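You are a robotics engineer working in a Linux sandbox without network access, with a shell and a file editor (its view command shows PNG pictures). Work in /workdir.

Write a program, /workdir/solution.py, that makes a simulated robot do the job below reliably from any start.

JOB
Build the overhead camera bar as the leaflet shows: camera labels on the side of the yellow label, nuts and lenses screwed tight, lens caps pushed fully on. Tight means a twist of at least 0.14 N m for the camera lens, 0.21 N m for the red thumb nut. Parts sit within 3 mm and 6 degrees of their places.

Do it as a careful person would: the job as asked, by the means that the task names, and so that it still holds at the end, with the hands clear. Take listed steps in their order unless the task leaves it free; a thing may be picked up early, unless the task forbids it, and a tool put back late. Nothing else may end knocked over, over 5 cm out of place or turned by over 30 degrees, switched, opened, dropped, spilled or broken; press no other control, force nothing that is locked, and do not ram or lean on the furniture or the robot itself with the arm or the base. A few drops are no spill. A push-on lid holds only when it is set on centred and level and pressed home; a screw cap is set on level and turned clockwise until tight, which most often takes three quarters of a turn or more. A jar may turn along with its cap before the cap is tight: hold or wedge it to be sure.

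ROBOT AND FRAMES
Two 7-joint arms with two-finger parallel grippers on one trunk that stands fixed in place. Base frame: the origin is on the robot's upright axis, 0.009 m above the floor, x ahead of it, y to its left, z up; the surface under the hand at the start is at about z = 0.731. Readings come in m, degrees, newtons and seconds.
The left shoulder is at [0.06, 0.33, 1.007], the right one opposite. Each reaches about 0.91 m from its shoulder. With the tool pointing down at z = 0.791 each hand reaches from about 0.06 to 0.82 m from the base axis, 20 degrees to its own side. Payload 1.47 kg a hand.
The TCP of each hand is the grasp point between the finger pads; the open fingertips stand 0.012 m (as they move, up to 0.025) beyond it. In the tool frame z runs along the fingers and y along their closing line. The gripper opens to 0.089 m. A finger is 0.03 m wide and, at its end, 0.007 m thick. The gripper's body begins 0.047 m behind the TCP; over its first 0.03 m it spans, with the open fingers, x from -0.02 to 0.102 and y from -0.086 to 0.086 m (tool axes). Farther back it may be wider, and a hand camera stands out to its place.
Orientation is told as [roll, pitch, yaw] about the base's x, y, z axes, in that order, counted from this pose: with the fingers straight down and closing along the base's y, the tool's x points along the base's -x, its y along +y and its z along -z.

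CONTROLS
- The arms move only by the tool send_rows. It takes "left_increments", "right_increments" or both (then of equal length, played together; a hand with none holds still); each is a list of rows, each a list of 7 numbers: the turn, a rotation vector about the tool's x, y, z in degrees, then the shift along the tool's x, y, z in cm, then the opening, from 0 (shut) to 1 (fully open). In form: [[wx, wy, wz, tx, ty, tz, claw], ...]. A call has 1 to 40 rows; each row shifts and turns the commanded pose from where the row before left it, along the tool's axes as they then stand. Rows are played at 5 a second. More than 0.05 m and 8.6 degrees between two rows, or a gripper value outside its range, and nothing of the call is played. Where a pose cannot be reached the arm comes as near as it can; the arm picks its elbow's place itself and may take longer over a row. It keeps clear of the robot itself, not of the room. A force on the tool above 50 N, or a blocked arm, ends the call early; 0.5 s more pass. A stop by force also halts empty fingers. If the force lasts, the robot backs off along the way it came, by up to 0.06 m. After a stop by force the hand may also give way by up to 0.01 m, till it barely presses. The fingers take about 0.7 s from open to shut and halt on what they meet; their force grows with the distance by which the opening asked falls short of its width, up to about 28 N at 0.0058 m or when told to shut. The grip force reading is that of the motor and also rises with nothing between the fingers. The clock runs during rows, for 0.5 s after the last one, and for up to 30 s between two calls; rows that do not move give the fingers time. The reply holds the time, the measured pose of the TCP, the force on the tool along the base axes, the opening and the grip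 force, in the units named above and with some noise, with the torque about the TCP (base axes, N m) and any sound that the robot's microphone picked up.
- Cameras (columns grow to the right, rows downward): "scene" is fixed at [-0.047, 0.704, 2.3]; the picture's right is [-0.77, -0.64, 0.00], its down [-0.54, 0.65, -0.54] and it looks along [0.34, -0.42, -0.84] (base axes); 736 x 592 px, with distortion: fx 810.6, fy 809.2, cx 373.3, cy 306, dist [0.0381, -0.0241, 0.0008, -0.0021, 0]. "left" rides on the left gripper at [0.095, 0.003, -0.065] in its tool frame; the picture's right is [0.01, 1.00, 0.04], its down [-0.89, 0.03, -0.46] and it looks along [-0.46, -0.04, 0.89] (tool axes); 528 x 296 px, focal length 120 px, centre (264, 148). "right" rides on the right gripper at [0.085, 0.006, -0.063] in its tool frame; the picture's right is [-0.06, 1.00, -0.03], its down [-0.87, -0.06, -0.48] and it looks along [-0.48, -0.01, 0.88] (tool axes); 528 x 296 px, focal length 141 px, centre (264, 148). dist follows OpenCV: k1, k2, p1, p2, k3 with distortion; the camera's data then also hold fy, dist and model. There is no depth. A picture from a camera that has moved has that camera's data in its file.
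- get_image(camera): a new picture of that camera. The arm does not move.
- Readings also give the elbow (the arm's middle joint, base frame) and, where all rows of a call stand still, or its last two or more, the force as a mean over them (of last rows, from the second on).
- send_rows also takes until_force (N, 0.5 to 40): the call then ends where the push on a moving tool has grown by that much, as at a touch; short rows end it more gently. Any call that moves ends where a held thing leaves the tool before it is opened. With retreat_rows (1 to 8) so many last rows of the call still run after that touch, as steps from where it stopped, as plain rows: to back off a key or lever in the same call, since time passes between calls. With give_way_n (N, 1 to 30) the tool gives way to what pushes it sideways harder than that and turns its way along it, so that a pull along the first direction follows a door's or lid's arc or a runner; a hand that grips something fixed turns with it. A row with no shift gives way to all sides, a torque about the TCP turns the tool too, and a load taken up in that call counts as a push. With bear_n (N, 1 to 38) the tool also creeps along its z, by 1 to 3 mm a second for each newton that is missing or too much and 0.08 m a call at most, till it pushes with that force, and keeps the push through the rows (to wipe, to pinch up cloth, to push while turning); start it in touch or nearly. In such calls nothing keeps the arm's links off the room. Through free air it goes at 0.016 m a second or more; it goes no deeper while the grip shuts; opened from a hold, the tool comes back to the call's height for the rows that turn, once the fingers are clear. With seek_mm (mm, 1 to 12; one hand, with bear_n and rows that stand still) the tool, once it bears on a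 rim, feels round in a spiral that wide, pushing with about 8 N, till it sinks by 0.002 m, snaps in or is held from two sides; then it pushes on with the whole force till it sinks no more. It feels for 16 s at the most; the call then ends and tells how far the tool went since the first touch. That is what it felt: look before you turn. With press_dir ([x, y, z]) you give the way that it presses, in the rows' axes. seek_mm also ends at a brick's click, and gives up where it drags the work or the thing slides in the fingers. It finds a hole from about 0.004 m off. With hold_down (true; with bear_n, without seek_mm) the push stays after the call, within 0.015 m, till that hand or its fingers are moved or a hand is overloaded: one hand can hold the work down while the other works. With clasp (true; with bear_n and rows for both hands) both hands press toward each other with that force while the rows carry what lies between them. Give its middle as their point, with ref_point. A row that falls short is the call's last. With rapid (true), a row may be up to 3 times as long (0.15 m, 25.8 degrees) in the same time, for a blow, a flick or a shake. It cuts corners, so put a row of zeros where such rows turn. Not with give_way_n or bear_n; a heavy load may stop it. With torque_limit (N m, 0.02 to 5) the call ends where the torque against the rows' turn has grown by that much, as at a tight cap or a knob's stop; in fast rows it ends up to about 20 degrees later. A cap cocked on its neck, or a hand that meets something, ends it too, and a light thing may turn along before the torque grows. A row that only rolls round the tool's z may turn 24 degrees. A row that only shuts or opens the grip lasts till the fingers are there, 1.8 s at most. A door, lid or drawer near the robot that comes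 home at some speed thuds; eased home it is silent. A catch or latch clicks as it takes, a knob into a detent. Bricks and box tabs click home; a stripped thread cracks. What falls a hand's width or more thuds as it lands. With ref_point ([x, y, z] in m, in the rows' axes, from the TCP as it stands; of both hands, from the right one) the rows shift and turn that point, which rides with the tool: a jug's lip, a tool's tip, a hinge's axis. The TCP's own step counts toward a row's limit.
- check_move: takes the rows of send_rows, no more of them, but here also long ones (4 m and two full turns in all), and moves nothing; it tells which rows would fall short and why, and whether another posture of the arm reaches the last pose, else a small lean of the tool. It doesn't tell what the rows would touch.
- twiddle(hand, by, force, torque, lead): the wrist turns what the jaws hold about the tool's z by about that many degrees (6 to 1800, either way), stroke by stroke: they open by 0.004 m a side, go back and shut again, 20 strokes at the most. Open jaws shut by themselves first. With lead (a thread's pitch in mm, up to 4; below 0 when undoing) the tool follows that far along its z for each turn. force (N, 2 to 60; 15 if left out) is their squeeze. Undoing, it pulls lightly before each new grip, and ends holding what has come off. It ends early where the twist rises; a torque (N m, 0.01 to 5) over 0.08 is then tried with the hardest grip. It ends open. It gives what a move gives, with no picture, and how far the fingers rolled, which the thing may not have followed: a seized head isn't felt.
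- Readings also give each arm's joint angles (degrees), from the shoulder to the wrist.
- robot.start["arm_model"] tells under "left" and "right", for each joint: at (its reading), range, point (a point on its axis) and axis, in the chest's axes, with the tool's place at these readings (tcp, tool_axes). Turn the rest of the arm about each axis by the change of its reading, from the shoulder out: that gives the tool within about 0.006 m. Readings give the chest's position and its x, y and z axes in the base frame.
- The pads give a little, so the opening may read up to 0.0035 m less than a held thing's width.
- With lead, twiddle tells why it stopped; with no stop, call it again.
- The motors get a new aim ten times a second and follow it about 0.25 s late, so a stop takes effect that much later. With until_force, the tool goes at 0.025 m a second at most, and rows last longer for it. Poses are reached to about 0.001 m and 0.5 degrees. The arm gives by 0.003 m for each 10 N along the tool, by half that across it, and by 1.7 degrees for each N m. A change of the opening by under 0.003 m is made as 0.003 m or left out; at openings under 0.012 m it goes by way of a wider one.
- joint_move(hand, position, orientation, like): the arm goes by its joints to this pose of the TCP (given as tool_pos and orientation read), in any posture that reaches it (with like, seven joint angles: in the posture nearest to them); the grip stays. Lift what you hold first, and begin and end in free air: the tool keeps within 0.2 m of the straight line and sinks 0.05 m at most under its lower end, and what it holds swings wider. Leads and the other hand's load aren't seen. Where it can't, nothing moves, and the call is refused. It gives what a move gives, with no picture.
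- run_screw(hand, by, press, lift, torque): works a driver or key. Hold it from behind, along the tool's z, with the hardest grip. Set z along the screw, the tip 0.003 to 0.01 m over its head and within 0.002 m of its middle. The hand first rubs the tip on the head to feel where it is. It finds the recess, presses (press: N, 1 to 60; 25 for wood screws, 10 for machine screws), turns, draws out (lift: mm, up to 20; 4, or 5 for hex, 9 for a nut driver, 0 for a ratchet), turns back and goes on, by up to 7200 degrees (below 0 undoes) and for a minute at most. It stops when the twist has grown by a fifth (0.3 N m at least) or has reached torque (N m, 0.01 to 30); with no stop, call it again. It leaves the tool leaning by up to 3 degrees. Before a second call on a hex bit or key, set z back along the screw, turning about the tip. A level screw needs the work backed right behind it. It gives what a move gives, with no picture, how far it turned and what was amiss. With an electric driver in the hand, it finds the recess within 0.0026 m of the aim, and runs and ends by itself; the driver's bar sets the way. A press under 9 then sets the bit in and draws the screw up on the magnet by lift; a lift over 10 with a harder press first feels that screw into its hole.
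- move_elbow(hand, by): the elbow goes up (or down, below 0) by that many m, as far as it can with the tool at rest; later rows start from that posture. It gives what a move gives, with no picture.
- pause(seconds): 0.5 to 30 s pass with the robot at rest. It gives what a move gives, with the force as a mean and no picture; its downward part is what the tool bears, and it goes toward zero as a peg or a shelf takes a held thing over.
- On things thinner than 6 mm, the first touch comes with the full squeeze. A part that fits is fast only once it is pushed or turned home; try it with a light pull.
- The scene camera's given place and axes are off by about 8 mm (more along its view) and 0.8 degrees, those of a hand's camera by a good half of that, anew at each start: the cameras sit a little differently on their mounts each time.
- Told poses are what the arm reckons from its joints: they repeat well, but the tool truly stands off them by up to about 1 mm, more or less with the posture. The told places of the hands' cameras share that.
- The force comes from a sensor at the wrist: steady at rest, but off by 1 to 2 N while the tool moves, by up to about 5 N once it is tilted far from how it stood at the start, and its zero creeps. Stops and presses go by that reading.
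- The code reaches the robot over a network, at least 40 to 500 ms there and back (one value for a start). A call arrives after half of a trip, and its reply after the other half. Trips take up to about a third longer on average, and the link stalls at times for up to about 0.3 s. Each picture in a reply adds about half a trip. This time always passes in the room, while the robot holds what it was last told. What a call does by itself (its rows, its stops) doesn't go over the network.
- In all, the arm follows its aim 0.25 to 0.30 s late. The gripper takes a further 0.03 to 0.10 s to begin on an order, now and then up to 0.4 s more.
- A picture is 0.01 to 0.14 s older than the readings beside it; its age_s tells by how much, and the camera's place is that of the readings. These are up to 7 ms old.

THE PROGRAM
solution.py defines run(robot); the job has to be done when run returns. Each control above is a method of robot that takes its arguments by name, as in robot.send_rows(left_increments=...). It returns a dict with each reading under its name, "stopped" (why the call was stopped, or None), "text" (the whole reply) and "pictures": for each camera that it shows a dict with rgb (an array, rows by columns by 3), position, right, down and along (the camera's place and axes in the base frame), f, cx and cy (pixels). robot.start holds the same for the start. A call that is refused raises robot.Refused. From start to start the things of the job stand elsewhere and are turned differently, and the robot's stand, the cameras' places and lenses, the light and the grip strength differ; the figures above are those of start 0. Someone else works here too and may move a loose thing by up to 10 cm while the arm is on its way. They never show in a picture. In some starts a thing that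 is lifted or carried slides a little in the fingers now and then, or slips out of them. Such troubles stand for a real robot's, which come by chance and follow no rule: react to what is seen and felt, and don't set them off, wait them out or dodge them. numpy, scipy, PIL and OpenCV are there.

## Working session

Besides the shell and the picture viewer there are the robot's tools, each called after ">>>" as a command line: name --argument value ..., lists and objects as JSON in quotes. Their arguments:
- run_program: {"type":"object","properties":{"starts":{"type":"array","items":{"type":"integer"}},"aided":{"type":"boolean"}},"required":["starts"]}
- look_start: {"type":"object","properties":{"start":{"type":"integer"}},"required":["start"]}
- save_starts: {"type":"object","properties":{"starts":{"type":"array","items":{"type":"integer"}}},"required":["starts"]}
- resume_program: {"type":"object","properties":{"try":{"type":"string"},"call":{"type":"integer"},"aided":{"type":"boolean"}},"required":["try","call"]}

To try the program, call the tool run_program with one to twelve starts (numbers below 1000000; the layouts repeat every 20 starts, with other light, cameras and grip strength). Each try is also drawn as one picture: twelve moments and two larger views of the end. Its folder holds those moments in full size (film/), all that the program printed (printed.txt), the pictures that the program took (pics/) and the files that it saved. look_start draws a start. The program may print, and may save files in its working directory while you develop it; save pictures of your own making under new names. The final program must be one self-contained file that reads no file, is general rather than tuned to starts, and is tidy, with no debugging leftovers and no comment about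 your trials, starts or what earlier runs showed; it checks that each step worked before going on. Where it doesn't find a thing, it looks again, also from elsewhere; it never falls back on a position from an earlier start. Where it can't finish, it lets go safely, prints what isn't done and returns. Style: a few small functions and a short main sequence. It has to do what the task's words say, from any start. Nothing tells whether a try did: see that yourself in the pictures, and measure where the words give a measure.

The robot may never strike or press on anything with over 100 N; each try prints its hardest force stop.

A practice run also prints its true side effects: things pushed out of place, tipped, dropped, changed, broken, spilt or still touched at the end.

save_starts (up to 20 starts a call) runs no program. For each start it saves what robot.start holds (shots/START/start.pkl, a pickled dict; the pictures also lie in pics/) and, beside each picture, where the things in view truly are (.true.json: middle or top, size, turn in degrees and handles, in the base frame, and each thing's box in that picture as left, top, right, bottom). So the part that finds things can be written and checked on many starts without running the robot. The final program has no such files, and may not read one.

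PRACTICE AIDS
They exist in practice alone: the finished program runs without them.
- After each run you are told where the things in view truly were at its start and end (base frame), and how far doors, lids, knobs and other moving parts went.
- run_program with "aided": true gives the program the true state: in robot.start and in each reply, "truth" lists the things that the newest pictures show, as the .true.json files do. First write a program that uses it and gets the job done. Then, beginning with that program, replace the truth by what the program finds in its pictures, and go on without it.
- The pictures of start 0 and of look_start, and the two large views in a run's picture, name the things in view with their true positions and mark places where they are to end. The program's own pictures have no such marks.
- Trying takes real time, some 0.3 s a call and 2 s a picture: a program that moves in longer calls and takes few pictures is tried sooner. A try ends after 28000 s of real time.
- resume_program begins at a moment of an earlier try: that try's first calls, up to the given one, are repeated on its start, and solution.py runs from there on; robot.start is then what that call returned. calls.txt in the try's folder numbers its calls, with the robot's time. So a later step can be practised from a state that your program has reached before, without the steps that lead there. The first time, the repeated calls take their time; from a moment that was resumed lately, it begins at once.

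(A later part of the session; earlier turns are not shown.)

```bash
cd /workdir && cat src/a_core.py src/b_arm.py src/c_shapes.py
```

```text
"""Builds the overhead camera bar: cameras, spacers, plate, nuts, lenses, ring lights, caps.

Lengths are in metres and angles in degrees; a pose is a 4 x 4 matrix in the base frame.
"""
import contextlib
import itertools
from dataclasses import dataclass, replace
from functools import cache, cached_property

import cv2
import numpy as np
from scipy import ndimage
from scipy.spatial.distance import cdist
from scipy.spatial.transform import Rotation

MM = 0.001
X, Y, Z = np.eye(3)
LEVEL = X + Y
norm = np.linalg.norm


class Trouble(Exception):
    """A step did not go as planned."""


# ---------------------------------------------------------------- poses

def shift(x=0.0, y=0.0, z=0.0):
    pose = np.eye(4)
    pose[:3, 3] = x, y, z
    return pose


def turn(x=0.0, y=0.0, z=0.0):
    pose = np.eye(4)
    pose[:3, :3] = cv2.Rodrigues(np.radians([x, y, z]))[0]
    return pose


def inv(pose):
    return np.linalg.inv(pose)


def apply(pose, points):
    return np.asarray(points) @ pose[:3, :3].T + pose[:3, 3]


def unit(v):
    return v / np.maximum(norm(v, axis=-1, keepdims=True), 1e-12)


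def wrap(angle, period=360):
    return (angle + period / 2) % period - period / 2


def heading(v):
    return np.degrees(np.arctan2(v[1], v[0]))


def angle_about(axis, a, b):
    return np.degrees(np.arctan2(axis @ np.cross(a, b), a @ b))


def turn_between(a, b):
    """The rotation vector, in a's axes, that turns pose a into pose b."""
    return Rotation.from_matrix(a[:3, :3].T @ b[:3, :3]).as_rotvec(degrees=True)


def at_height(pose, z):
    return shift(z=z - pose[2, 3]) @ pose


def tool_pose(point, yaw, lean=0.0):
    """Fingers down and the hand camera towards yaw; a lean tips the fingers that way."""
    return shift(*point) @ turn(z=yaw) @ turn(x=180) @ turn(y=lean)


def way(start, goal, step, spin=0.0, eased=False):
    """Poses on the straight line to the goal, turning by spin about the upright on the way."""
    rest = turn_between(turn(z=spin) @ start, goal)
    line = goal[:3, 3] - start[:3, 3]
    count = int(max(norm(line) / step, (abs(spin) + norm(rest)) / 8.4)) + 1
    strides = [0.5] + [1] * (count - 1) + [0.4, 0.1] if eased else [1] * count
    return [shift(*start[:3, 3] + line * t) @ turn(z=spin * t) @ shift(*-start[:3, 3]) @ start @ turn(*rest * t)
            for t in np.cumsum(strides) / count]


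def camera_pose(picture):
    pose = shift(*picture["position"])
    pose[:3, :3] = Rotation.from_matrix(np.c_[picture["right"], picture["down"], picture["along"]]).as_matrix()
    return pose


# ---------------------------------------------------------------- arms

FULL_OPENING = 0.089
WRIST_DROP, WRIST_OFFSET = 0.247, 0.076
UPPER_ARM, FOREARM = 0.2977, 0.3512
UPPER_ARM_BEND, FOREARM_BEND = 10.16, 12.75


def finger_length(opening):
    """How far the fingertips stand beyond the TCP; they swing out on links as they close."""
    return np.sqrt(0.055 ** 2 - (opening / 2 - 0.009) ** 2) - 0.0297


class Arm:
    def __init__(self, robot, name):
        self.robot, self.name = robot, name
        self.side = 1 if name == "left" else -1
        self.reply = robot.start
        self.shoulder = np.add(robot.start["chest position"], robot.start["arm_model"][name]["point"][0])
        self.aim = self.pose
        self.claw, self.held = 1.0, None
        self.mount = inv(self.pose) @ camera_pose(robot.get_image(camera=name)["pictures"][name])
        self.mount_error, self.calibrated, self.white = np.eye(4), False, np.full(3, 180.0)

    def read(self, what):
        return np.array(self.reply[f"{self.name}_{what}"])

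    @property
    def pose(self):
        roll, pitch, yaw = self.read("orientation")
        return shift(*self.read("tool_pos")) @ turn(z=yaw) @ turn(y=pitch) @ turn(x=roll) @ turn(y=180)

    @property
    def holding(self):
        return bool(self.held) and self.read("opening") > 2 * self.held.extent(Y) - 6 * MM

    def joints(self, pose, margin=1.0):
        """The joint angles that reach a pose with the elbow up and a margin to the arm's limits, or None."""
        along = pose[:3, 2]
        flange = pose[:3, 3] - WRIST_DROP * along - self.shoulder
        forearm = unit(flange * [1, 1, 0]) - 0.3 * Z
        for _ in range(5):
            offset = unit(forearm - (forearm @ along) * along)
            wrist = flange - WRIST_OFFSET * offset
            reach, out = norm(wrist), unit(wrist * [1, 1, 0])
            rise = np.arcsin(wrist[2] / reach)
            at_shoulder, at_wrist = (np.arccos(np.clip((a * a + reach ** 2 - b * b) / (2 * a * reach), -1, 1))
                                     for a, b in ((UPPER_ARM, FOREARM), (FOREARM, UPPER_ARM)))
            slope = rise - at_wrist - np.radians(FOREARM_BEND)
            forearm = np.cos(slope) * out + np.sin(slope) * Z
        hinge = unit(np.cross(forearm, along))
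        second = 90 - np.degrees(rise + at_shoulder) - UPPER_ARM_BEND
        angles = [-self.side * heading(out), second, 0.0, 90 - np.degrees(slope) - second,
                  -self.side * angle_about(forearm, np.cross(Z, out), hinge), angle_about(hinge, forearm, along),
                  self.side * angle_about(-along, offset, pose[:3, 0])]
        fits = (0.18 + 0.02 * margin < reach < UPPER_ARM + FOREARM - 0.008 * margin and wrist[0] > 0.06 * margin
                and norm((flange + self.shoulder)[:2]) > 0.24 + 0.03 * margin and angles[0] < 68 - 8 * margin
                and abs(angles[4]) < 130 and 10 + 5 * margin < angles[5] < 150 and abs(angles[6]) < 180 - 30 * margin)
        return angles if fits else None

    def bearing(self, pose):
        return heading(pose[:3, 3] - WRIST_DROP * pose[:3, 2] - self.shoulder)

    def yaw(self, pose):
        """The yaw of a tool pose, counted on as the wrist would have to turn."""
        return self.bearing(pose) + wrap(heading(pose[:3, 1]) + 90 - self.bearing(pose))

    def drawn_in(self, pose):
        """An upright pose near the shoulder, in about the same direction and as high."""
        spot = self.shoulder + 0.42 * turn(z=np.clip(self.bearing(pose), -55, 55))[:3, 0]
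        return at_height(tool_pose(spot, self.yaw(pose)), pose[2, 3])

    def call(self, control, **arguments):
        """Works a control of the robot; returns why it stopped early, if it did."""
        try:
            self.reply = getattr(self.robot, control)(**arguments)
        except self.robot.Refused as refusal:
            raise Trouble(f"{control} was refused: {refusal}") from refusal
        self.aim = self.pose
        return self.reply["stopped"]

    def play(self, poses, **options):
        """Sends the tool through the poses, one row each."""
        for first in range(0, len(poses), 40):
            chain = [self.aim] + poses[first:first + 40]
            rows = [[*turn_between(a, b).tolist(), *(100 * (inv(a) @ b)[:3, 3]).tolist(), self.claw]
                    for a, b in zip(chain, chain[1:])]
            if stopped := self.call("send_rows", **{self.name + "_increments": rows}, **options):
                return stopped
            if norm(chain[-1][:3, 3] - self.aim[:3, 3]) > 8 * MM and first + 40 >= len(poses):
                self.swing(self.pose, self.read("joint angles").tolist())
                return "the arm fell short"
            if "bear_n" not in options:
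                self.aim = chain[-1]
        return None

    def way(self, start, goal, step=0.03):
        return way(start, goal, step, self.yaw(goal) - self.yaw(start), eased=True)

    def move(self, goal, step=0.03):
        """A move through free air."""
        if stopped := self.play(self.way(self.aim, goal, step)):
            raise Trouble(stopped)

    def lower(self, height, step, force):
        """Goes straight down to a height unless something pushes back; returns how far short it stopped."""
        start = self.aim
        if self.play(way(start, at_height(start, height), step), until_force=force):
            self.aim = at_height(start, self.pose[2, 3])
        return self.aim[2, 3] - height

    def wiggle(self, radius):
        """Rubs round in a small spiral while pressing down lightly."""
        self.play([shift(*radius * np.sin(np.pi * k / 18) * turn(z=60 * k)[:2, 0], -1.3 * MM) @ self.aim
                   for k in range(19)])

    def swing(self, goal, posture=None):
        """A move by the joints, which sets the commanded pose anew and, with no posture given, the elbow upright."""
        angles = Rotation.from_matrix((goal @ turn(y=180))[:3, :3]).as_euler("xyz", degrees=True)
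        if not (posture := posture or self.joints(goal, margin=0)):
            raise Trouble("a pose is out of reach")
        if stopped := self.call("joint_move", hand=self.name, position=goal[:3, 3].tolist(),
                                orientation=angles.tolist(), like=np.array(posture).tolist()):
            raise Trouble(stopped)
        self.aim = goal

    def set_opening(self, opening):
        self.claw = float(np.clip(opening / FULL_OPENING, 0, 1))
        self.play([self.aim])

    def look(self):
        return View(self, self.robot.get_image(camera=self.name)["pictures"][self.name], self.read("opening"))


# ---------------------------------------------------------------- shapes

@dataclass
class Solid:
    """An upright box with round corners, or a cylinder; one without a colour is a hole."""
    centre: np.ndarray
    half: np.ndarray
    corner: float
    colour: tuple

    @cached_property
    def outline(self):
        """Points round its foot, and the direction of the outline at each."""
        angles = (np.arange(65) + 0.5) * np.pi / 32
        rim = np.c_[np.cos(angles), np.sin(angles)]
        rim = np.sign(rim) * (self.half[:2] - self.corner) + rim * self.corner
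        along = np.r_[0, np.cumsum(norm(np.diff(rim, axis=0), axis=1))]
        stops = np.linspace(0, along[-1], 4 * int(3 + along[-1] / 0.01), endpoint=False)
        points, ahead = (np.stack([np.interp(at, along, rim[:, 0]), np.interp(at, along, rim[:, 1]), 0 * at], 1)
                         for at in (stops, stops + 1e-4))
        return points + self.centre - self.half * Z, unit(ahead - points)

    def faces(self):
        """Points on its faces, and at each the outward normal times the area that it stands for."""
        foot, direction = (values[::2] for values in self.outline)
        height = 2 * self.half * Z
        side = np.cross(direction, height / 3) * norm(foot[1] - foot[0])
        grid = np.mgrid[-4:5, -4:5, 0:1].reshape(3, -1).T * self.half / 4.5 + self.centre
        grid = grid[self.distance(grid) < 0]
        top = 0 * grid + Z * self.half[0] * self.half[1] / 4.5 ** 2
        return (np.vstack([grid + height / 2, grid - height / 2] + [foot + height * k / 6 for k in (1, 3, 5)]),
                np.vstack([top, -top] + [side] * 3))

    def edges(self, eye):
        """Points on the edges that may show from the eye, and the edges' directions."""
        foot, direction = self.outline
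        height = 2 * self.half * Z
        if height[2] < 2 * MM:
            return foot + height, direction
        points, directions = [foot, foot + height], [direction, direction]
        if self.colour and self.distance(eye * LEVEL + self.centre * Z) > MM:
            bearing = wrap(heading((foot - eye).T) - heading(self.centre - eye))
            rungs = np.linspace(0, 1, int(2 + height[2] / 0.0025))[1:-1, None]
            points += [foot[bearing.argmin()] + rungs * height, foot[bearing.argmax()] + rungs * height]
            directions += [Z + 0 * rungs] * 2
        return np.vstack(points), np.vstack(directions)

    def distance(self, points):
        beyond = np.abs(points - self.centre) - self.half
        inset = beyond[..., :2] + self.corner
        across = norm(np.maximum(inset, 0), axis=-1) + np.minimum(inset.max(-1), 0) - self.corner
        return np.maximum(across, beyond[..., 2])

    def hides(self, points, eye):
        """Whether it stands between each point and the eye."""
        start, ray, half = points - self.centre, eye - points + 1e-9, self.half - 0.3 * MM
        is_round = self.corner >= self.half[0]
        half[:2] -= 0 if is_round else 0.3 * self.corner
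        ends = np.sort([(-half - start) / ray, (half - start) / ray], axis=0)
        enter, leave = np.maximum(ends[0].max(-1), 0), np.minimum(ends[1].min(-1), 1)
        if is_round:
            length = (ray[..., :2] ** 2).sum(-1)
            nearest = -(start[..., :2] * ray[..., :2]).sum(-1) / length
            chord = np.sqrt(np.maximum(nearest ** 2 + (half[0] ** 2 - (start[..., :2] ** 2).sum(-1)) / length, 0))
            enter, leave = np.maximum(enter, nearest - chord), np.minimum(leave, nearest + chord)
        return enter < leave


def box(colour, length, width, low, high, corner=0.0, x=0.0, y=0.0):
    """A solid from measures in millimetres."""
    return Solid(np.array([x, y, (low + high) / 2]) * MM, np.array([length, width, high - low]) * MM / 2,
                 corner * MM, colour)


def disc(colour, diameter, low, high, x=0.0, y=0.0):
    return box(colour, diameter, diameter, low, high, diameter / 2, x, y)


class Shape:
    def __init__(self, *solids):
        self.solids = solids
        self.bodies = [solid for solid in solids if solid.colour and solid.half[:2].min() > 2 * MM]
        low = np.min([solid.centre - solid.half for solid in self.bodies], axis=0)
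        high = np.max([solid.centre + solid.half for solid in self.bodies], axis=0)
        self.bounds = Solid((low + high) / 2, (high - low) / 2, 0.0, HOLE)

    @cached_property
    def skin(self):
        """The points of the faces that lie open, their weighted normals and their colours."""
        faces = [(*solid.faces(), solid.colour) for solid in self.solids if solid.colour]
        points, normals, colours = map(np.vstack, zip(*(np.broadcast_arrays(*face) for face in faces)))
        bare = np.all([solid.distance(points + unit(normals) * (1e-4 if solid.colour else -1e-4)) > 0
                       for solid in self.solids], axis=0)
        return points[bare], normals[bare], colours[bare]


# Colours are shares of the table's own; sizes are nominal, and their common scale is measured.
HOLE, PALE, DARK, BLUE = None, (0.95, 0.97, 1.04), (0.3, 0.3, 0.34), (0.24, 0.37, 0.68)
YELLOW, RED, ORANGE = (1.0, 0.8, 0.28), (0.66, 0.23, 0.21), (1.0, 0.55, 0.28)
POCKETS, STUDS = (-125, 0, 125), (-62.5, 62.5)
PRINTED_CAPS = [disc(ORANGE, 22, -1, 0.2, 45.4, y) for y in (-32.5, -97.5, -162.5)]
SHAPES = {
    "bar": Shape(box(PALE, 350, 56, 0, 20, 3), box(YELLOW, 110, 2, 4, 18, y=-27.3),
                 *(box(HOLE, 42.5, 42.5, 14, 20, x=x) for x in POCKETS), *(disc(PALE, 6, 20, 71.5, x) for x in STUDS)),
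    "plate": Shape(box(DARK, 310, 46, 0, 5, 5), *(disc(HOLE, 34, 0, 5, x) for x in POCKETS),
                   *(disc(HOLE, 7, 0, 5, x) for x in STUDS)),
    "camera": Shape(box(BLUE, 40, 40, 0, 36, 2.5), box(PALE, 33, 2, 12, 31, y=-19.3), box(DARK, 13, 2, 17, 23, y=19.3),
                    disc(DARK, 32, 36, 44), disc(HOLE, 27.5, 38, 44)),
    "cap": Shape(disc(ORANGE, 38, 0, 12), disc(HOLE, 33.2, 0, 9)),
    "nut": Shape(disc(RED, 27, 5, 17), disc(RED, 16, 0, 5), disc(HOLE, 7, 0, 17)),
    "lens": Shape(disc(PALE, 25.4, 0, 4), disc(DARK, 32, 4, 38), disc(PALE, 32.4, 20, 22.5), disc(DARK, 30.5, 38, 40)),
    "ring light": Shape(disc(PALE, 54, 0, 14), disc(HOLE, 33.2, 0, 14)),
    "spacer": Shape(disc(PALE, 17.6, 0, 30), disc(HOLE, 7, 0, 30)),
    "printed caps": Shape(*PRINTED_CAPS),
    "all printed caps": Shape(*PRINTED_CAPS, *(box(ORANGE, 14, 19, -1, 0.2, 6, 71 + 11.6 * k, 100 + 53.5 * k)
                                               for k in (-1, 0, 1))),
    "leaflet": Shape(box(PALE, 320, 410, -1, 0, x=160)),
    "leaflet stand": Shape(box(PALE, 330, 412, -200, 3, x=162)),
    "plate rest": Shape(*(box(PALE, 20, 50, -11, 0, x=x) for x in STUDS)),
}


@cache
def hand_shape(gap):
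    """The gripper in its tool frame, with each finger so many millimetres from the middle."""
    tip = finger_length(2 * gap * MM) / MM
    fingers = [solid for side in (1, -1) for solid in (
        box(DARK, 31, 8, tip - 25, tip, y=side * (gap + 4)), box(DARK, 32, 14, tip - 50, tip - 25, y=side * (gap + 7)),
        box(DARK, 36, 24, -50, tip - 45, y=side * (gap + 18)))]
    return Shape(*fingers, box(DARK, 40, 2 * gap + 86, -80, -47), box(PALE, 76, 110, -160, -62))


@cache
def hand_points(gap):
    """Points all over the gripper, its plug and camera, and the wrist."""
    rest = Shape(box(DARK, 26, 38, -122, -77, x=-45), box(DARK, 40, 34, -110, -58, x=90), disc(PALE, 110, -240, -150))
    return np.vstack([hand_shape(gap).skin[0][::2], rest.skin[0][::2]])


@dataclass(eq=False)
class Thing:
    kind: str
    pose: np.ndarray
    scale: float = 1.0
    score: float = 0.0

    @cached_property
    def shape(self):
        return SHAPES[self.kind]

    @property
    def frame(self):
        """From the measures of its shape to the base frame."""
        return self.pose @ np.diag([self.scale] * 3 + [1])

    @property
    def centre(self):
        return apply(self.frame, self.shape.bounds.centre)

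    @property
    def foot(self):
        return self.centre[2] - self.extent(Z)

    @property
    def upright(self):
        return self.pose[2, 2] > 0.5 and not self.askew

    @property
    def lying(self):
        return abs(self.pose[2, 2]) < 0.7

    @property
    def askew(self):
        return np.abs(self.pose[2, :3]).max() < 0.99999

    @property
    def points(self):
        return apply(self.frame, self.shape.skin[0])

    def extent(self, direction):
        """How far it reaches from its centre along one of its axes, given in the base frame."""
        return self.scale * self.shape.bounds.half[np.abs(direction @ self.pose[:3, :3]).argmax()]

    def moved(self, pose):
        copy = Thing(self.kind, pose, self.scale)
        copy.shape = self.shape
        return copy

    def resized(self, scale):
        copy = replace(self, scale=scale)
        return replace(copy, pose=shift(*(self.centre - copy.centre) * LEVEL) @ self.pose)

    def turned(self, rotation, floor):
        """A copy, turned about its own centre and axes, that rests on the floor."""
        copy = self.moved(self.pose @ rotation)
        return self.moved(shift(*self.centre * LEVEL + (floor + copy.extent(Z)) * Z - copy.centre) @ copy.pose)

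    def levelled(self):
        up = self.pose[2, :3]
        rotation, _ = Rotation.align_vectors(up, up * (np.abs(up) == np.abs(up).max()))
        return self.turned(turn(*rotation.as_rotvec(degrees=True)), self.foot)

    def distance(self, points):
        """How near the nearest point comes to it, up to 0.1 m."""
        local = apply(inv(self.frame), np.atleast_2d(points))
        local = local[self.shape.bounds.distance(local) < 0.1]
        return min(solid.distance(local).min() for solid in self.shape.bodies) * self.scale if len(local) else 0.1

    def overlap(self, other):
        """The share of it that lies inside another thing."""
        points, normals, _ = self.shape.skin
        points = apply(inv(other.frame) @ self.frame, points - 2 * MM * unit(normals))
        filled, hollow = np.zeros((2, len(points)), bool)
        for solid in other.shape.solids:
            (filled if solid.colour else hollow)[solid.distance(points) < 0] = True
        return np.average(filled & ~hollow, weights=norm(normals, axis=1))

    def hides(self, points, eye):
        back = inv(self.frame)
        points, eye = apply(back, points), apply(back, eye)
        hidden = self.shape.bounds.hides(points, eye)
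        if hidden.any():
            hidden[hidden] = np.any([solid.hides(points[hidden], eye) for solid in self.shape.bodies], axis=0)
        return hidden

    def top_view(self):
        """The points of it that show from above, the area that each stands for, and their colours."""
        _, normals, colours = self.shape.skin
        return self.points, np.maximum(normals @ self.pose[2, :3], 0) * ~self.hides(self.points, 10 * Z), colours

    def edges(self, eye):
        """Points and directions, in its own measures, of the edges that may show from the eye."""
        eye = apply(inv(self.frame), eye)
        return map(np.vstack, zip(*(solid.edges(eye) for solid in self.shape.solids)))
```

```bash
cd /workdir && cat src/d_view.py src/e_find.py
```

```text
# ---------------------------------------------------------------- measuring in pictures

TABLE_GUESS = 0.74
CORNERS = np.array(list(itertools.product((-1, 1), repeat=3)))


def sample(image, pixels):
    flat = np.float32(pixels).reshape(len(pixels), -1, 2)
    values = cv2.remap(image, flat, None, cv2.INTER_LINEAR, borderMode=cv2.BORDER_REPLICATE)
    return values.reshape(pixels.shape[:-1] + image.shape[2:])


def likeness(seen, colour):
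    """How alike two colours are, from 0 to 1; a shadow counts for less than the hue, in which strong colours vary."""
    wanted = np.log(np.add(colour, 0.1))
    gap = np.log(seen + 0.1) - wanted
    return np.exp(-(gap.mean(-1) / 0.7) ** 2 - (gap.std(-1) / (0.25 + 0.2 * wanted.std(-1))) ** 2)


class View:
    """A picture from a hand camera."""

    def __init__(self, arm, picture, opening):
        self.arm, self.told = arm, camera_pose(picture)
        self.tool = self.told @ inv(arm.mount)
        self.held = arm.held and arm.held.moved(self.tool @ arm.held.pose)
        self.focal, self.middle = picture["f"], np.array([picture["cx"], picture["cy"]]) - 0.5
        self.rgb = cv2.GaussianBlur(np.float32(picture["rgb"]), (0, 0), 0.7)
        hand = np.zeros(self.rgb.shape[:2], np.uint8)
        for solid in hand_shape(round(opening / 2 / MM)).solids:
            pixels = self.project(apply(self.tool, solid.centre + CORNERS * solid.half))
            cv2.fillConvexPoly(hand, cv2.convexHull(np.int32(pixels.round())), 1)
        self.clear = ndimage.binary_erosion(hand == 0, iterations=2 if arm.calibrated else 8)
        tabletop = np.mgrid[0.38:0.77:0.01, -0.4:0.4:0.01, 0:1].reshape(3, -1).T + TABLE_GUESS * Z
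        tabletop = tabletop[self.shows(tabletop) & (norm(tabletop - self.eye, axis=1) < 0.4)]
        if len(tabletop) > 300:
            arm.white = np.percentile(sample(self.rgb, self.project(tabletop)), 65, axis=0)
        self.white = np.float32(arm.white)

    @property
    def pose(self):
        return self.told @ self.arm.mount_error

    @property
    def eye(self):
        return self.pose[:3, 3]

    def project(self, points):
        local = apply(inv(self.pose), points)
        return local[..., :2] / np.maximum(local[..., 2:], 5 * MM) * self.focal + self.middle

    def colours(self, points):
        return sample(self.rgb, self.project(points)) / self.white

    def shows(self, points, things=()):
        """Whether each point is in the picture, and behind neither the gripper nor the things."""
        pixels = np.clip(self.project(points).round(), 0, np.array(self.clear.shape[::-1]) - 1).astype(int)
        shown = self.clear[pixels[..., 1], pixels[..., 0]]
        for thing in things:
            shown[shown] = ~thing.hides(points[shown], self.eye)
        return shown

    def blockers(self, thing, others):
        """The thing itself and those of the others that may stand before it."""
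        sight = np.linspace(thing.centre, self.eye, 20)
        return {thing} | {other for other in (*others, self.held) if other and norm(sight - other.centre, axis=1).min()
                          < norm(thing.shape.bounds.half) + norm(other.shape.bounds.half)}

    def compare(self, thing, others):
        """The area in pixels over which a thing has its proper colours, and the area that it should show."""
        points, normals, colours = thing.shape.skin
        points, normals = apply(thing.frame, points), normals @ thing.pose[:3, :3].T
        areas = (normals * (self.eye - points)).sum(1) * self.focal ** 2 / norm(self.eye - points, axis=1) ** 3
        shown = areas > 0
        shown[shown] = self.shows(points[shown], self.blockers(thing, others))
        lit = colours * (0.6 + 0.4 * np.maximum(unit(normals)[:, 2:], 0))
        return areas * shown @ likeness(self.colours(points), lit), areas @ shown

    def contrast(self, pixels, normals):
        """The change of colour across each pixel, as a share of the brightness there."""
        ahead, behind = sample(self.rgb, pixels + 0.7 * normals), sample(self.rgb, pixels - 0.7 * normals)
        return norm(ahead - behind, axis=-1), norm(ahead + behind, axis=-1) / 2 + 40

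    def edges(self, thing, others=()):
        """The points of a thing's edges that should show, their pixels and their normals in the picture."""
        points, directions = thing.edges(self.eye)
        shown = self.shows(apply(thing.frame, points), self.blockers(thing, others))
        points, directions = points[shown], directions[shown]
        pixels = self.project(apply(thing.frame, points))
        along = unit(self.project(apply(thing.frame, points + 1e-4 * directions)) - pixels)
        return points, pixels, along[:, ::-1] * [1, -1]

    def match(self, thing, others=(), slack=0):
        """Finds a thing's edges, which may lie some pixels (slack) from where they are expected."""
        points, pixels, normals = self.edges(thing, others)
        if len(points) < 20:
            return None
        if slack:
            shifts = np.mgrid[-slack:slack + 1, -slack:slack + 1].reshape(2, -1).T
            change, level = self.contrast(pixels[:, None] + shifts, normals[:, None])
            pixels = pixels + shifts[np.tanh(change / level / 0.2).mean(0).argmax()]
        steps = np.arange(-2.5, 2.6, 0.25)
        change, level = self.contrast(pixels[:, None] + steps[:, None] * normals[:, None], normals[:, None])
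        change /= level.mean(1, keepdims=True)
        peaks = (change == ndimage.maximum_filter1d(change, 3)) & (np.abs(steps) < 2.5)
        best = (change * peaks * np.exp(-steps ** 2 / 6)).argmax(1)
        strength = (change * peaks)[np.arange(len(best)), best]
        crest = np.maximum(change - 0.7 * strength[:, None], 1e-9) * (np.abs(steps - steps[best, None]) < 1.3)
        offsets = crest @ steps / crest.sum(1)
        return Match(self, thing, points, pixels + offsets[:, None] * normals, normals, np.tanh(strength / 0.1) ** 2)


@dataclass
class Match:
    """Where a view shows points of a thing's edges."""
    view: View
    thing: Thing
    points: np.ndarray
    pixels: np.ndarray
    normals: np.ndarray
    weights: np.ndarray

    def misses(self):
        return ((self.pixels - self.view.project(apply(self.thing.frame, self.points))) * self.normals).sum(1)

    def quality(self):
        """How well the edges fit, from 0 to 1; those that all run one way, like a table's, count for little."""
        found = self.normals.T * self.weights * np.exp(-self.misses() ** 2) @ self.normals
        return np.sqrt(abs(np.linalg.det(found)) / (np.linalg.det(self.normals.T @ self.normals) + 1))

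    def slopes(self):
        """How the edges shift in the picture as the thing moves, as it grows, and as the camera moves."""
        world = apply(self.thing.frame, self.points)
        local = apply(inv(self.view.pose), world)
        pull = np.c_[self.normals, -(self.normals * local[:, :2]).sum(1) / local[:, 2]] * self.view.focal / local[:, 2:]
        push, lever = pull @ self.view.pose[:3, :3].T, world - self.thing.pose[:3, 3]
        return (np.c_[push, np.radians(np.cross(lever, push))], (push * lever).sum(1),
                -np.c_[pull, np.radians(np.cross(local, pull))])


def robust_step(slopes, matches, doubts, tolerance):
    """The change of the unknowns, each within about its doubt, that best removes the misses."""
    misses = np.concatenate([match.misses() for match in matches])
    weights = np.concatenate([match.weights for match in matches]) / (1 + (misses / tolerance) ** 2) ** 2
    scaled = np.vstack(slopes) * doubts
    return doubts * np.linalg.solve(scaled.T * weights @ scaled + np.eye(len(doubts)), scaled.T * weights @ misses)


def nudged(pose, step):
    return shift(*pose[:3, 3] + step[:3]) @ turn(*step[3:]) @ shift(*-pose[:3, 3]) @ pose


FLAT, UP_AND_DOWN, FREE = np.array([[0.01, 0.01, 0, 0, 0, 5], [0, 0, 0.01, 0, 0, 0], [0.01] * 3 + [5] * 3])


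def fit(thing, views, others=(), doubts=FLAT, slack=4):
    """Moves a thing to where the views show it; returns how well its edges then fit, from 0 to 1."""
    for search in (slack, 0, 0):
        matches = [match for view in views if (match := view.match(thing, others, search))]
        if not matches:
            return 0.0
        for tolerance in (2 + search, 1.5, 0.8, 0.8):
            step = robust_step([match.slopes()[0] for match in matches], matches, doubts, tolerance)
            thing.pose = nudged(thing.pose, step)
    return np.average([match.quality() for match in matches], weights=[len(match.points) for match in matches])


def adjust(things, views, arms):
    """Fits the things, their common size and the cameras' seats on the hands to all views at once."""
    doubts = np.r_[0.05, ([0.005] * 3 + [0.5] * 3) * 2, np.tile(FLAT, len(things))]
    for search in (7, 3, 0, 0, 0):
        matches = [match for view in views for thing in things
                   if norm((thing.centre - view.eye)[:2]) < 0.25 and (match := view.match(thing, things, search))]
        for tolerance in (2 + search, 1.5 + search / 2, 1.5, 0.8):
            slopes = []
            for match in matches:
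                block = np.zeros((len(match.points), len(doubts)))
                of_arm, of_thing = 1 + 6 * arms.index(match.view.arm), 13 + 6 * things.index(match.thing)
                block[:, of_thing:of_thing + 6], block[:, 0], block[:, of_arm:of_arm + 6] = match.slopes()
                slopes.append(block)
            step = robust_step(slopes, matches, doubts, tolerance)
            for arm, part in zip(arms, step[1:13].reshape(2, 6)):
                arm.mount_error = arm.mount_error @ shift(*part[:3]) @ turn(*part[3:])
            for thing, part in zip(things, step[13:].reshape(-1, 6)):
                thing.pose = nudged(thing.pose, part)
                thing.scale *= 1 + step[0]
    for arm in arms:
        arm.calibrated = True


# ---------------------------------------------------------------- finding things

CELL = 0.002
UPRIGHT, LYING, FLIPPED = np.eye(4), turn(y=-90), turn(y=180)
QUARTERS = [turn(z=90 * k) for k in range(4)]
SQUARE = ("bar", "plate", "camera")


def best_views(views, thing, count):
    points = thing.points[::7]
    worth = [view.shows(points) @ norm(points - view.eye, axis=1) ** -2 for view in views]
    return [views[k] for k in np.argsort(worth)[::-1][:count] if worth[k] > 0]


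def judge(thing, views, others, doubts=FLAT, slack=3):
    """Fits a thing to the views and notes how well its edges and colours then agree with them, from 0 to 1."""
    edges = fit(thing, views[:4], others, doubts, slack)
    alike, area = np.sum([view.compare(thing, others) for view in views[:6]] + [(0, 1)], axis=0)
    thing.score = edges * alike / area * (0.9 if thing.pose[2, 2] < -0.7 else 1)
    return thing.score


def novelty(thing, views, others):
    """1 for a thing with edges of its own, down to 0 if the other things account for them all."""
    new, total = 0.0, 1.0
    for view in views[:4]:
        if match := view.match(thing, others):
            known = [view.edges(other, others)[1:] for other in view.blockers(thing, others) - {thing}]
            same = [(cdist(match.pixels, pixels) < 2) & (np.abs(match.normals @ normals.T) > 0.8)
                    for pixels, normals in known]
            new += np.sum(match.weights * ~np.any([pairs.any(1) for pairs in same], axis=0))
            total += match.weights.sum()
    return min(new / total / 0.7, 1)


def label_tint(thing, views, others):
    """Above 0 if a thing is warmer in tint where its label should be than its body, which is paler at a slant."""
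    body, label = thing.shape.solids[:2]
    spots = list(itertools.product((-0.8, -0.7, -0.6, 0.6, 0.7, 0.8), [-1], (-0.5, 0, 0.5)))
    points = apply(thing.frame, label.centre + label.half * spots)
    tints, weights = [0.0], [10.0]
    for view in views:
        red, _, blue = np.log((view.colours(points) + 0.02) / body.colour).T
        facing = np.clip(unit(points - view.eye) @ thing.pose[:3, 1] - 0.15, 0, 0.45)
        tints.extend(red - blue - (0.4 if thing.kind == "bar" else 0.9 - facing))
        weights.extend(facing * view.shows(points, view.blockers(thing, others)) / norm(points - view.eye, axis=1) ** 2)
    return np.average(tints, weights=weights)


def top_pattern(thing, views, others):
    """Above 0 if the top of a ring light shows its twelve lamps, or if that of a cap is plain."""
    angles = np.arange(48) * np.pi / 24
    body, signs, weights = thing.shape.solids[0], [0.0], [10.0]
    circle = np.c_[np.cos(angles), np.sin(angles), 0 * angles] * (0.65 if thing.kind == "cap" else 0.81)
    points = apply(thing.frame, body.centre + body.half * (circle + Z))
    for view in views:
        shown, sight = view.shows(points, view.blockers(thing, others)), view.eye - thing.centre
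        if shown.mean() > 0.4 and unit(sight) @ thing.pose[:3, 2] > 0.2:
            shades = np.log(view.colours(points[shown]).mean(1) + 0.02)
            lamps = abs(np.mean((shades - shades.mean()) * np.exp(12j * angles[shown])))
            signs.append(np.clip(1 - shades.std() / 0.08 if thing.kind == "cap" else lamps / 0.008 - 1, -1, 1))
            weights.append(norm(sight) ** -2)
    return np.average(signs, weights=weights)


# For some things: the turns that keep their outline, and the sign that tells which of them is right.
LOOKALIKES = {"bar": (QUARTERS[::2], label_tint), "camera": (QUARTERS, label_tint),
              "ring light": ([UPRIGHT, FLIPPED], top_pattern), "cap": ([UPRIGHT, FLIPPED], top_pattern)}


def best_way_round(thing, views, others, tumbled=False, slack=3):
    """Of the ways in which a thing can lie with about the same outline, the one that fits the views best."""
    views, floor = best_views(views, thing, 12), thing.foot
    alike, sign = LOOKALIKES.get(thing.kind, ([UPRIGHT], None))
    turns = alike
    if tumbled and thing.kind == "camera":
        turns = [tip @ spin for spin in turns for tip in [UPRIGHT, FLIPPED] + [side @ LYING for side in turns]]
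    elif thing.lying and thing.kind not in SQUARE:
        turns = [turn(*thing.pose[2, :3] * angle) for angle in range(0, 360, 45)]
    elif tumbled and thing.kind in ("nut", "lens"):
        turns = [UPRIGHT, FLIPPED]
    best = max((thing.turned(rotation, floor) for rotation in turns),
               key=lambda option: judge(option, views, others, slack=slack))
    score = best.score
    if sign:
        options = [best.turned(rotation, floor) for rotation in alike]
        best = max(options, key=lambda option: sign(option, views, others) + 0.1 * (option is options[0]))
        judge(best, views, others, slack=slack)
    best.score = max(score, best.score) * novelty(best, views, others)
    return best


class Plan:
    """The table from above, put together from views, sharp for what lies at a given height."""

    def __init__(self, views, height, others=()):
        eyes = np.array([view.eye[:2] for view in views])
        (x0, y0), (x1, y1) = eyes.min(0) - 0.26, eyes.max(0) + 0.26
        self.points = np.mgrid[x0:x1:CELL, y0:y1:CELL, 0:1][..., 0].transpose(1, 2, 0) + height * Z
        screens = [other for other in others if other.kind == "leaflet"]
        total = np.full(self.points.shape[:2], 0.01)
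        colours, grain = np.zeros(self.points.shape), np.zeros(total.shape, complex)
        for view, (row, column) in zip(views, np.int32((eyes - (x0, y0)) / CELL)):
            near = np.s_[max(row - 130, 0):row + 130, max(column - 130, 0):column + 130]
            points = self.points[near]
            weight = view.shows(points, screens) * (view.eye[2] - height) ** 6 / norm(points - view.eye, axis=-1) ** 8
            seen = view.colours(points)
            ahead, aside = np.gradient(np.log(seen + 0.2), axis=(0, 1))
            squared = ((ahead + 1j * aside) ** 2).mean(-1)
            grain[near] += weight * squared / (np.abs(squared) + 0.05 ** 2)
            colours[near] += weight[..., None] * seen
            total[near] += weight
        # The grain tells how sharp an edge is and, by twice its angle, which way it runs.
        self.colours, self.grain = colours / total[..., None], ndimage.gaussian_filter(grain / total, 0.7)
        tint = np.log(ndimage.gaussian_filter(self.colours, (1, 1, 0)) + 0.02)
        self.bare = (tint.std(-1) < 0.04) & (np.abs(tint.mean(-1)) < 0.65) & (np.abs(self.grain) < 0.3)

    def table(self):
        """The cells that the large patches of bare table enclose."""
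        patches = ndimage.label(ndimage.minimum_filter(self.bare, 7))[0]
        cells = np.argwhere((np.bincount(patches.ravel())[patches] * CELL ** 2 > 0.03) & (patches > 0))
        inside = np.zeros(patches.shape, np.uint8)
        return cv2.fillConvexPoly(inside, cv2.convexHull(np.int32(cells[:, ::-1])), 1) > 0 if len(cells) else True

    def free_spots(self):
        """Places with bare table all round them, those that are handiest for both arms first."""
        free = (ndimage.uniform_filter(np.float32(self.bare), 60) > 0.97) & ndimage.minimum_filter(self.bare, 25)
        spots = self.points[::25, ::25][free[::25, ::25]]
        return sorted((spot for spot in spots if spot[0] > 0.32), key=lambda spot: norm(spot[:2] - (0.42, 0)))[:25]

    def mean_over(self, image, points, weights=1.0):
        """At each cell, the mean of the weighted image over the points, counted from that cell."""
        cells = np.int32(np.round(points[:, :2] / CELL))
        reach = np.abs(cells).max(0)
        kernel = np.zeros(2 * reach + 1, np.float32)
        np.add.at(kernel, tuple((cells + reach).T), weights / len(points))
        return cv2.filter2D(np.float32(image), -1, kernel, borderType=cv2.BORDER_CONSTANT)

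    def candidates(self, model, yaws, others):
        """Copies of a model, which stands at the origin, in the places that look most like it."""
        points, directions = model.edges(10 * Z)
        points, directions = apply(model.frame, points), directions @ model.pose[:3, :3].T
        shown = np.flatnonzero(~model.hides(points, 10 * Z) & (np.abs(points[:, 2] - self.points[0, 0, 2]) < 0.012))
        shown = shown[np.unique(np.round(points[shown, :2] / CELL), axis=0, return_index=True)[1]]
        points, grain = points[shown], -(unit(directions[shown, :2]) @ [1, 1j]) ** 2
        skin, shares, colours = model.top_view()
        alike = likeness(self.colours, np.average(colours, axis=0, weights=shares))
        best, best_yaw = np.zeros(alike.shape), np.zeros(alike.shape)
        for yaw in yaws:
            outline, turned = apply(turn(z=yaw), points), grain * np.exp(2j * np.radians(yaw))
            score = (0.1 + self.mean_over(self.grain.real, outline, turned.real)
                     + self.mean_over(self.grain.imag, outline, turned.imag))
            score *= self.mean_over(alike, apply(turn(z=yaw), skin), shares / shares.mean())
            best, best_yaw = np.maximum(best, score), np.where(score > best, yaw, best_yaw)
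        within = model.kind == "printed caps" or self.table()
        peaks = np.argwhere((best == ndimage.maximum_filter(best, 15)) & (best > 0.04) & within)
        for row, column in sorted(peaks, key=lambda cell: -best[tuple(cell)]):
            plumb = self.points[row, column] + np.linspace(-0.02, 0.02, 9)[:, None] * Z
            guess = model.moved(shift(*plumb[0] * LEVEL) @ turn(z=best_yaw[row, column]) @ model.pose)
            if all(guess.overlap(other) < 0.2 if other.kind == "bar" else other.distance(plumb) > 4 * MM
                   for other in others):
                yield guess


def distinct(things, count):
    """So many of the best fitting things, no two of them in one place."""
    kept = []
    for thing in sorted(things, key=lambda option: -option.score):
        if all(norm(thing.centre - other.centre) > 0.018 for other in kept):
            kept.append(thing)
    return kept[:count]


def find(model, count, views, others, tumbled=False, slack=3):
    """So many things that are most like a model, which rests upright at the origin as they should."""
    rests = [LYING] if model.kind == "lens" else [UPRIGHT]
    if tumbled and model.kind not in SQUARE:
        rests = [UPRIGHT, LYING]
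    guesses = []
    for rest in (model.turned(rotation, model.pose[2, 3]) for rotation in rests):
        yaws = range(0, 180, 2) if rest.extent(X) > 0.1 else range(0, 180 if rest.lying else 90, 15)
        skin, shares, _ = rest.top_view()
        height = rest.centre[2] if rest.lying else np.average(skin[:, 2], weights=shares)
        guesses += itertools.islice(Plan(views, height, others).candidates(rest, yaws, others), count + 2)
    found = [best_way_round(guess, views, others, tumbled, slack) for guess in guesses]
    return distinct([thing for thing in found if all(thing.overlap(other) < 0.2 for other in others)], count)


def settle(thing, views, others):
    """Fits a thing at any height and slant; the more of it is hidden, the less its score counts."""
    for slack in (3, 0):
        judge(thing, views, others, FREE, slack)
    shown, whole = (sum(view.compare(thing, screens)[1] for view in views) for screens in (others, []))
    thing.score *= shown / (whole + 1) * novelty(thing, views, others)
    level = thing.levelled()
    if np.abs(level.points - thing.points)[:, 2].max() < 1.5 * MM:
        thing.pose = level.pose


def find_leaflet(views, table):
    """The leaflet, which leans back on a stand, by the caps in its two pictures of the finished bar."""
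    def best(options):
        return max(options, key=lambda option: judge(option, best_views(views, option, 6), []), default=model)

    model = Thing("printed caps", shift(z=table) @ turn(y=-62))
    guesses = itertools.islice(Plan(views, model.centre[2]).candidates(model, range(-30, 31, 3), []), 5)
    caps = best(guess.resized(scale) for guess in guesses for scale in (0.94, 1, 1.06))
    caps = best(replace(caps.resized(scale), kind="all printed caps") for scale in np.arange(0.9, 1.11, 0.01))
    if caps.score < 0.05:
        raise Trouble("the leaflet is not to be seen")
    return replace(caps, kind="leaflet")
```

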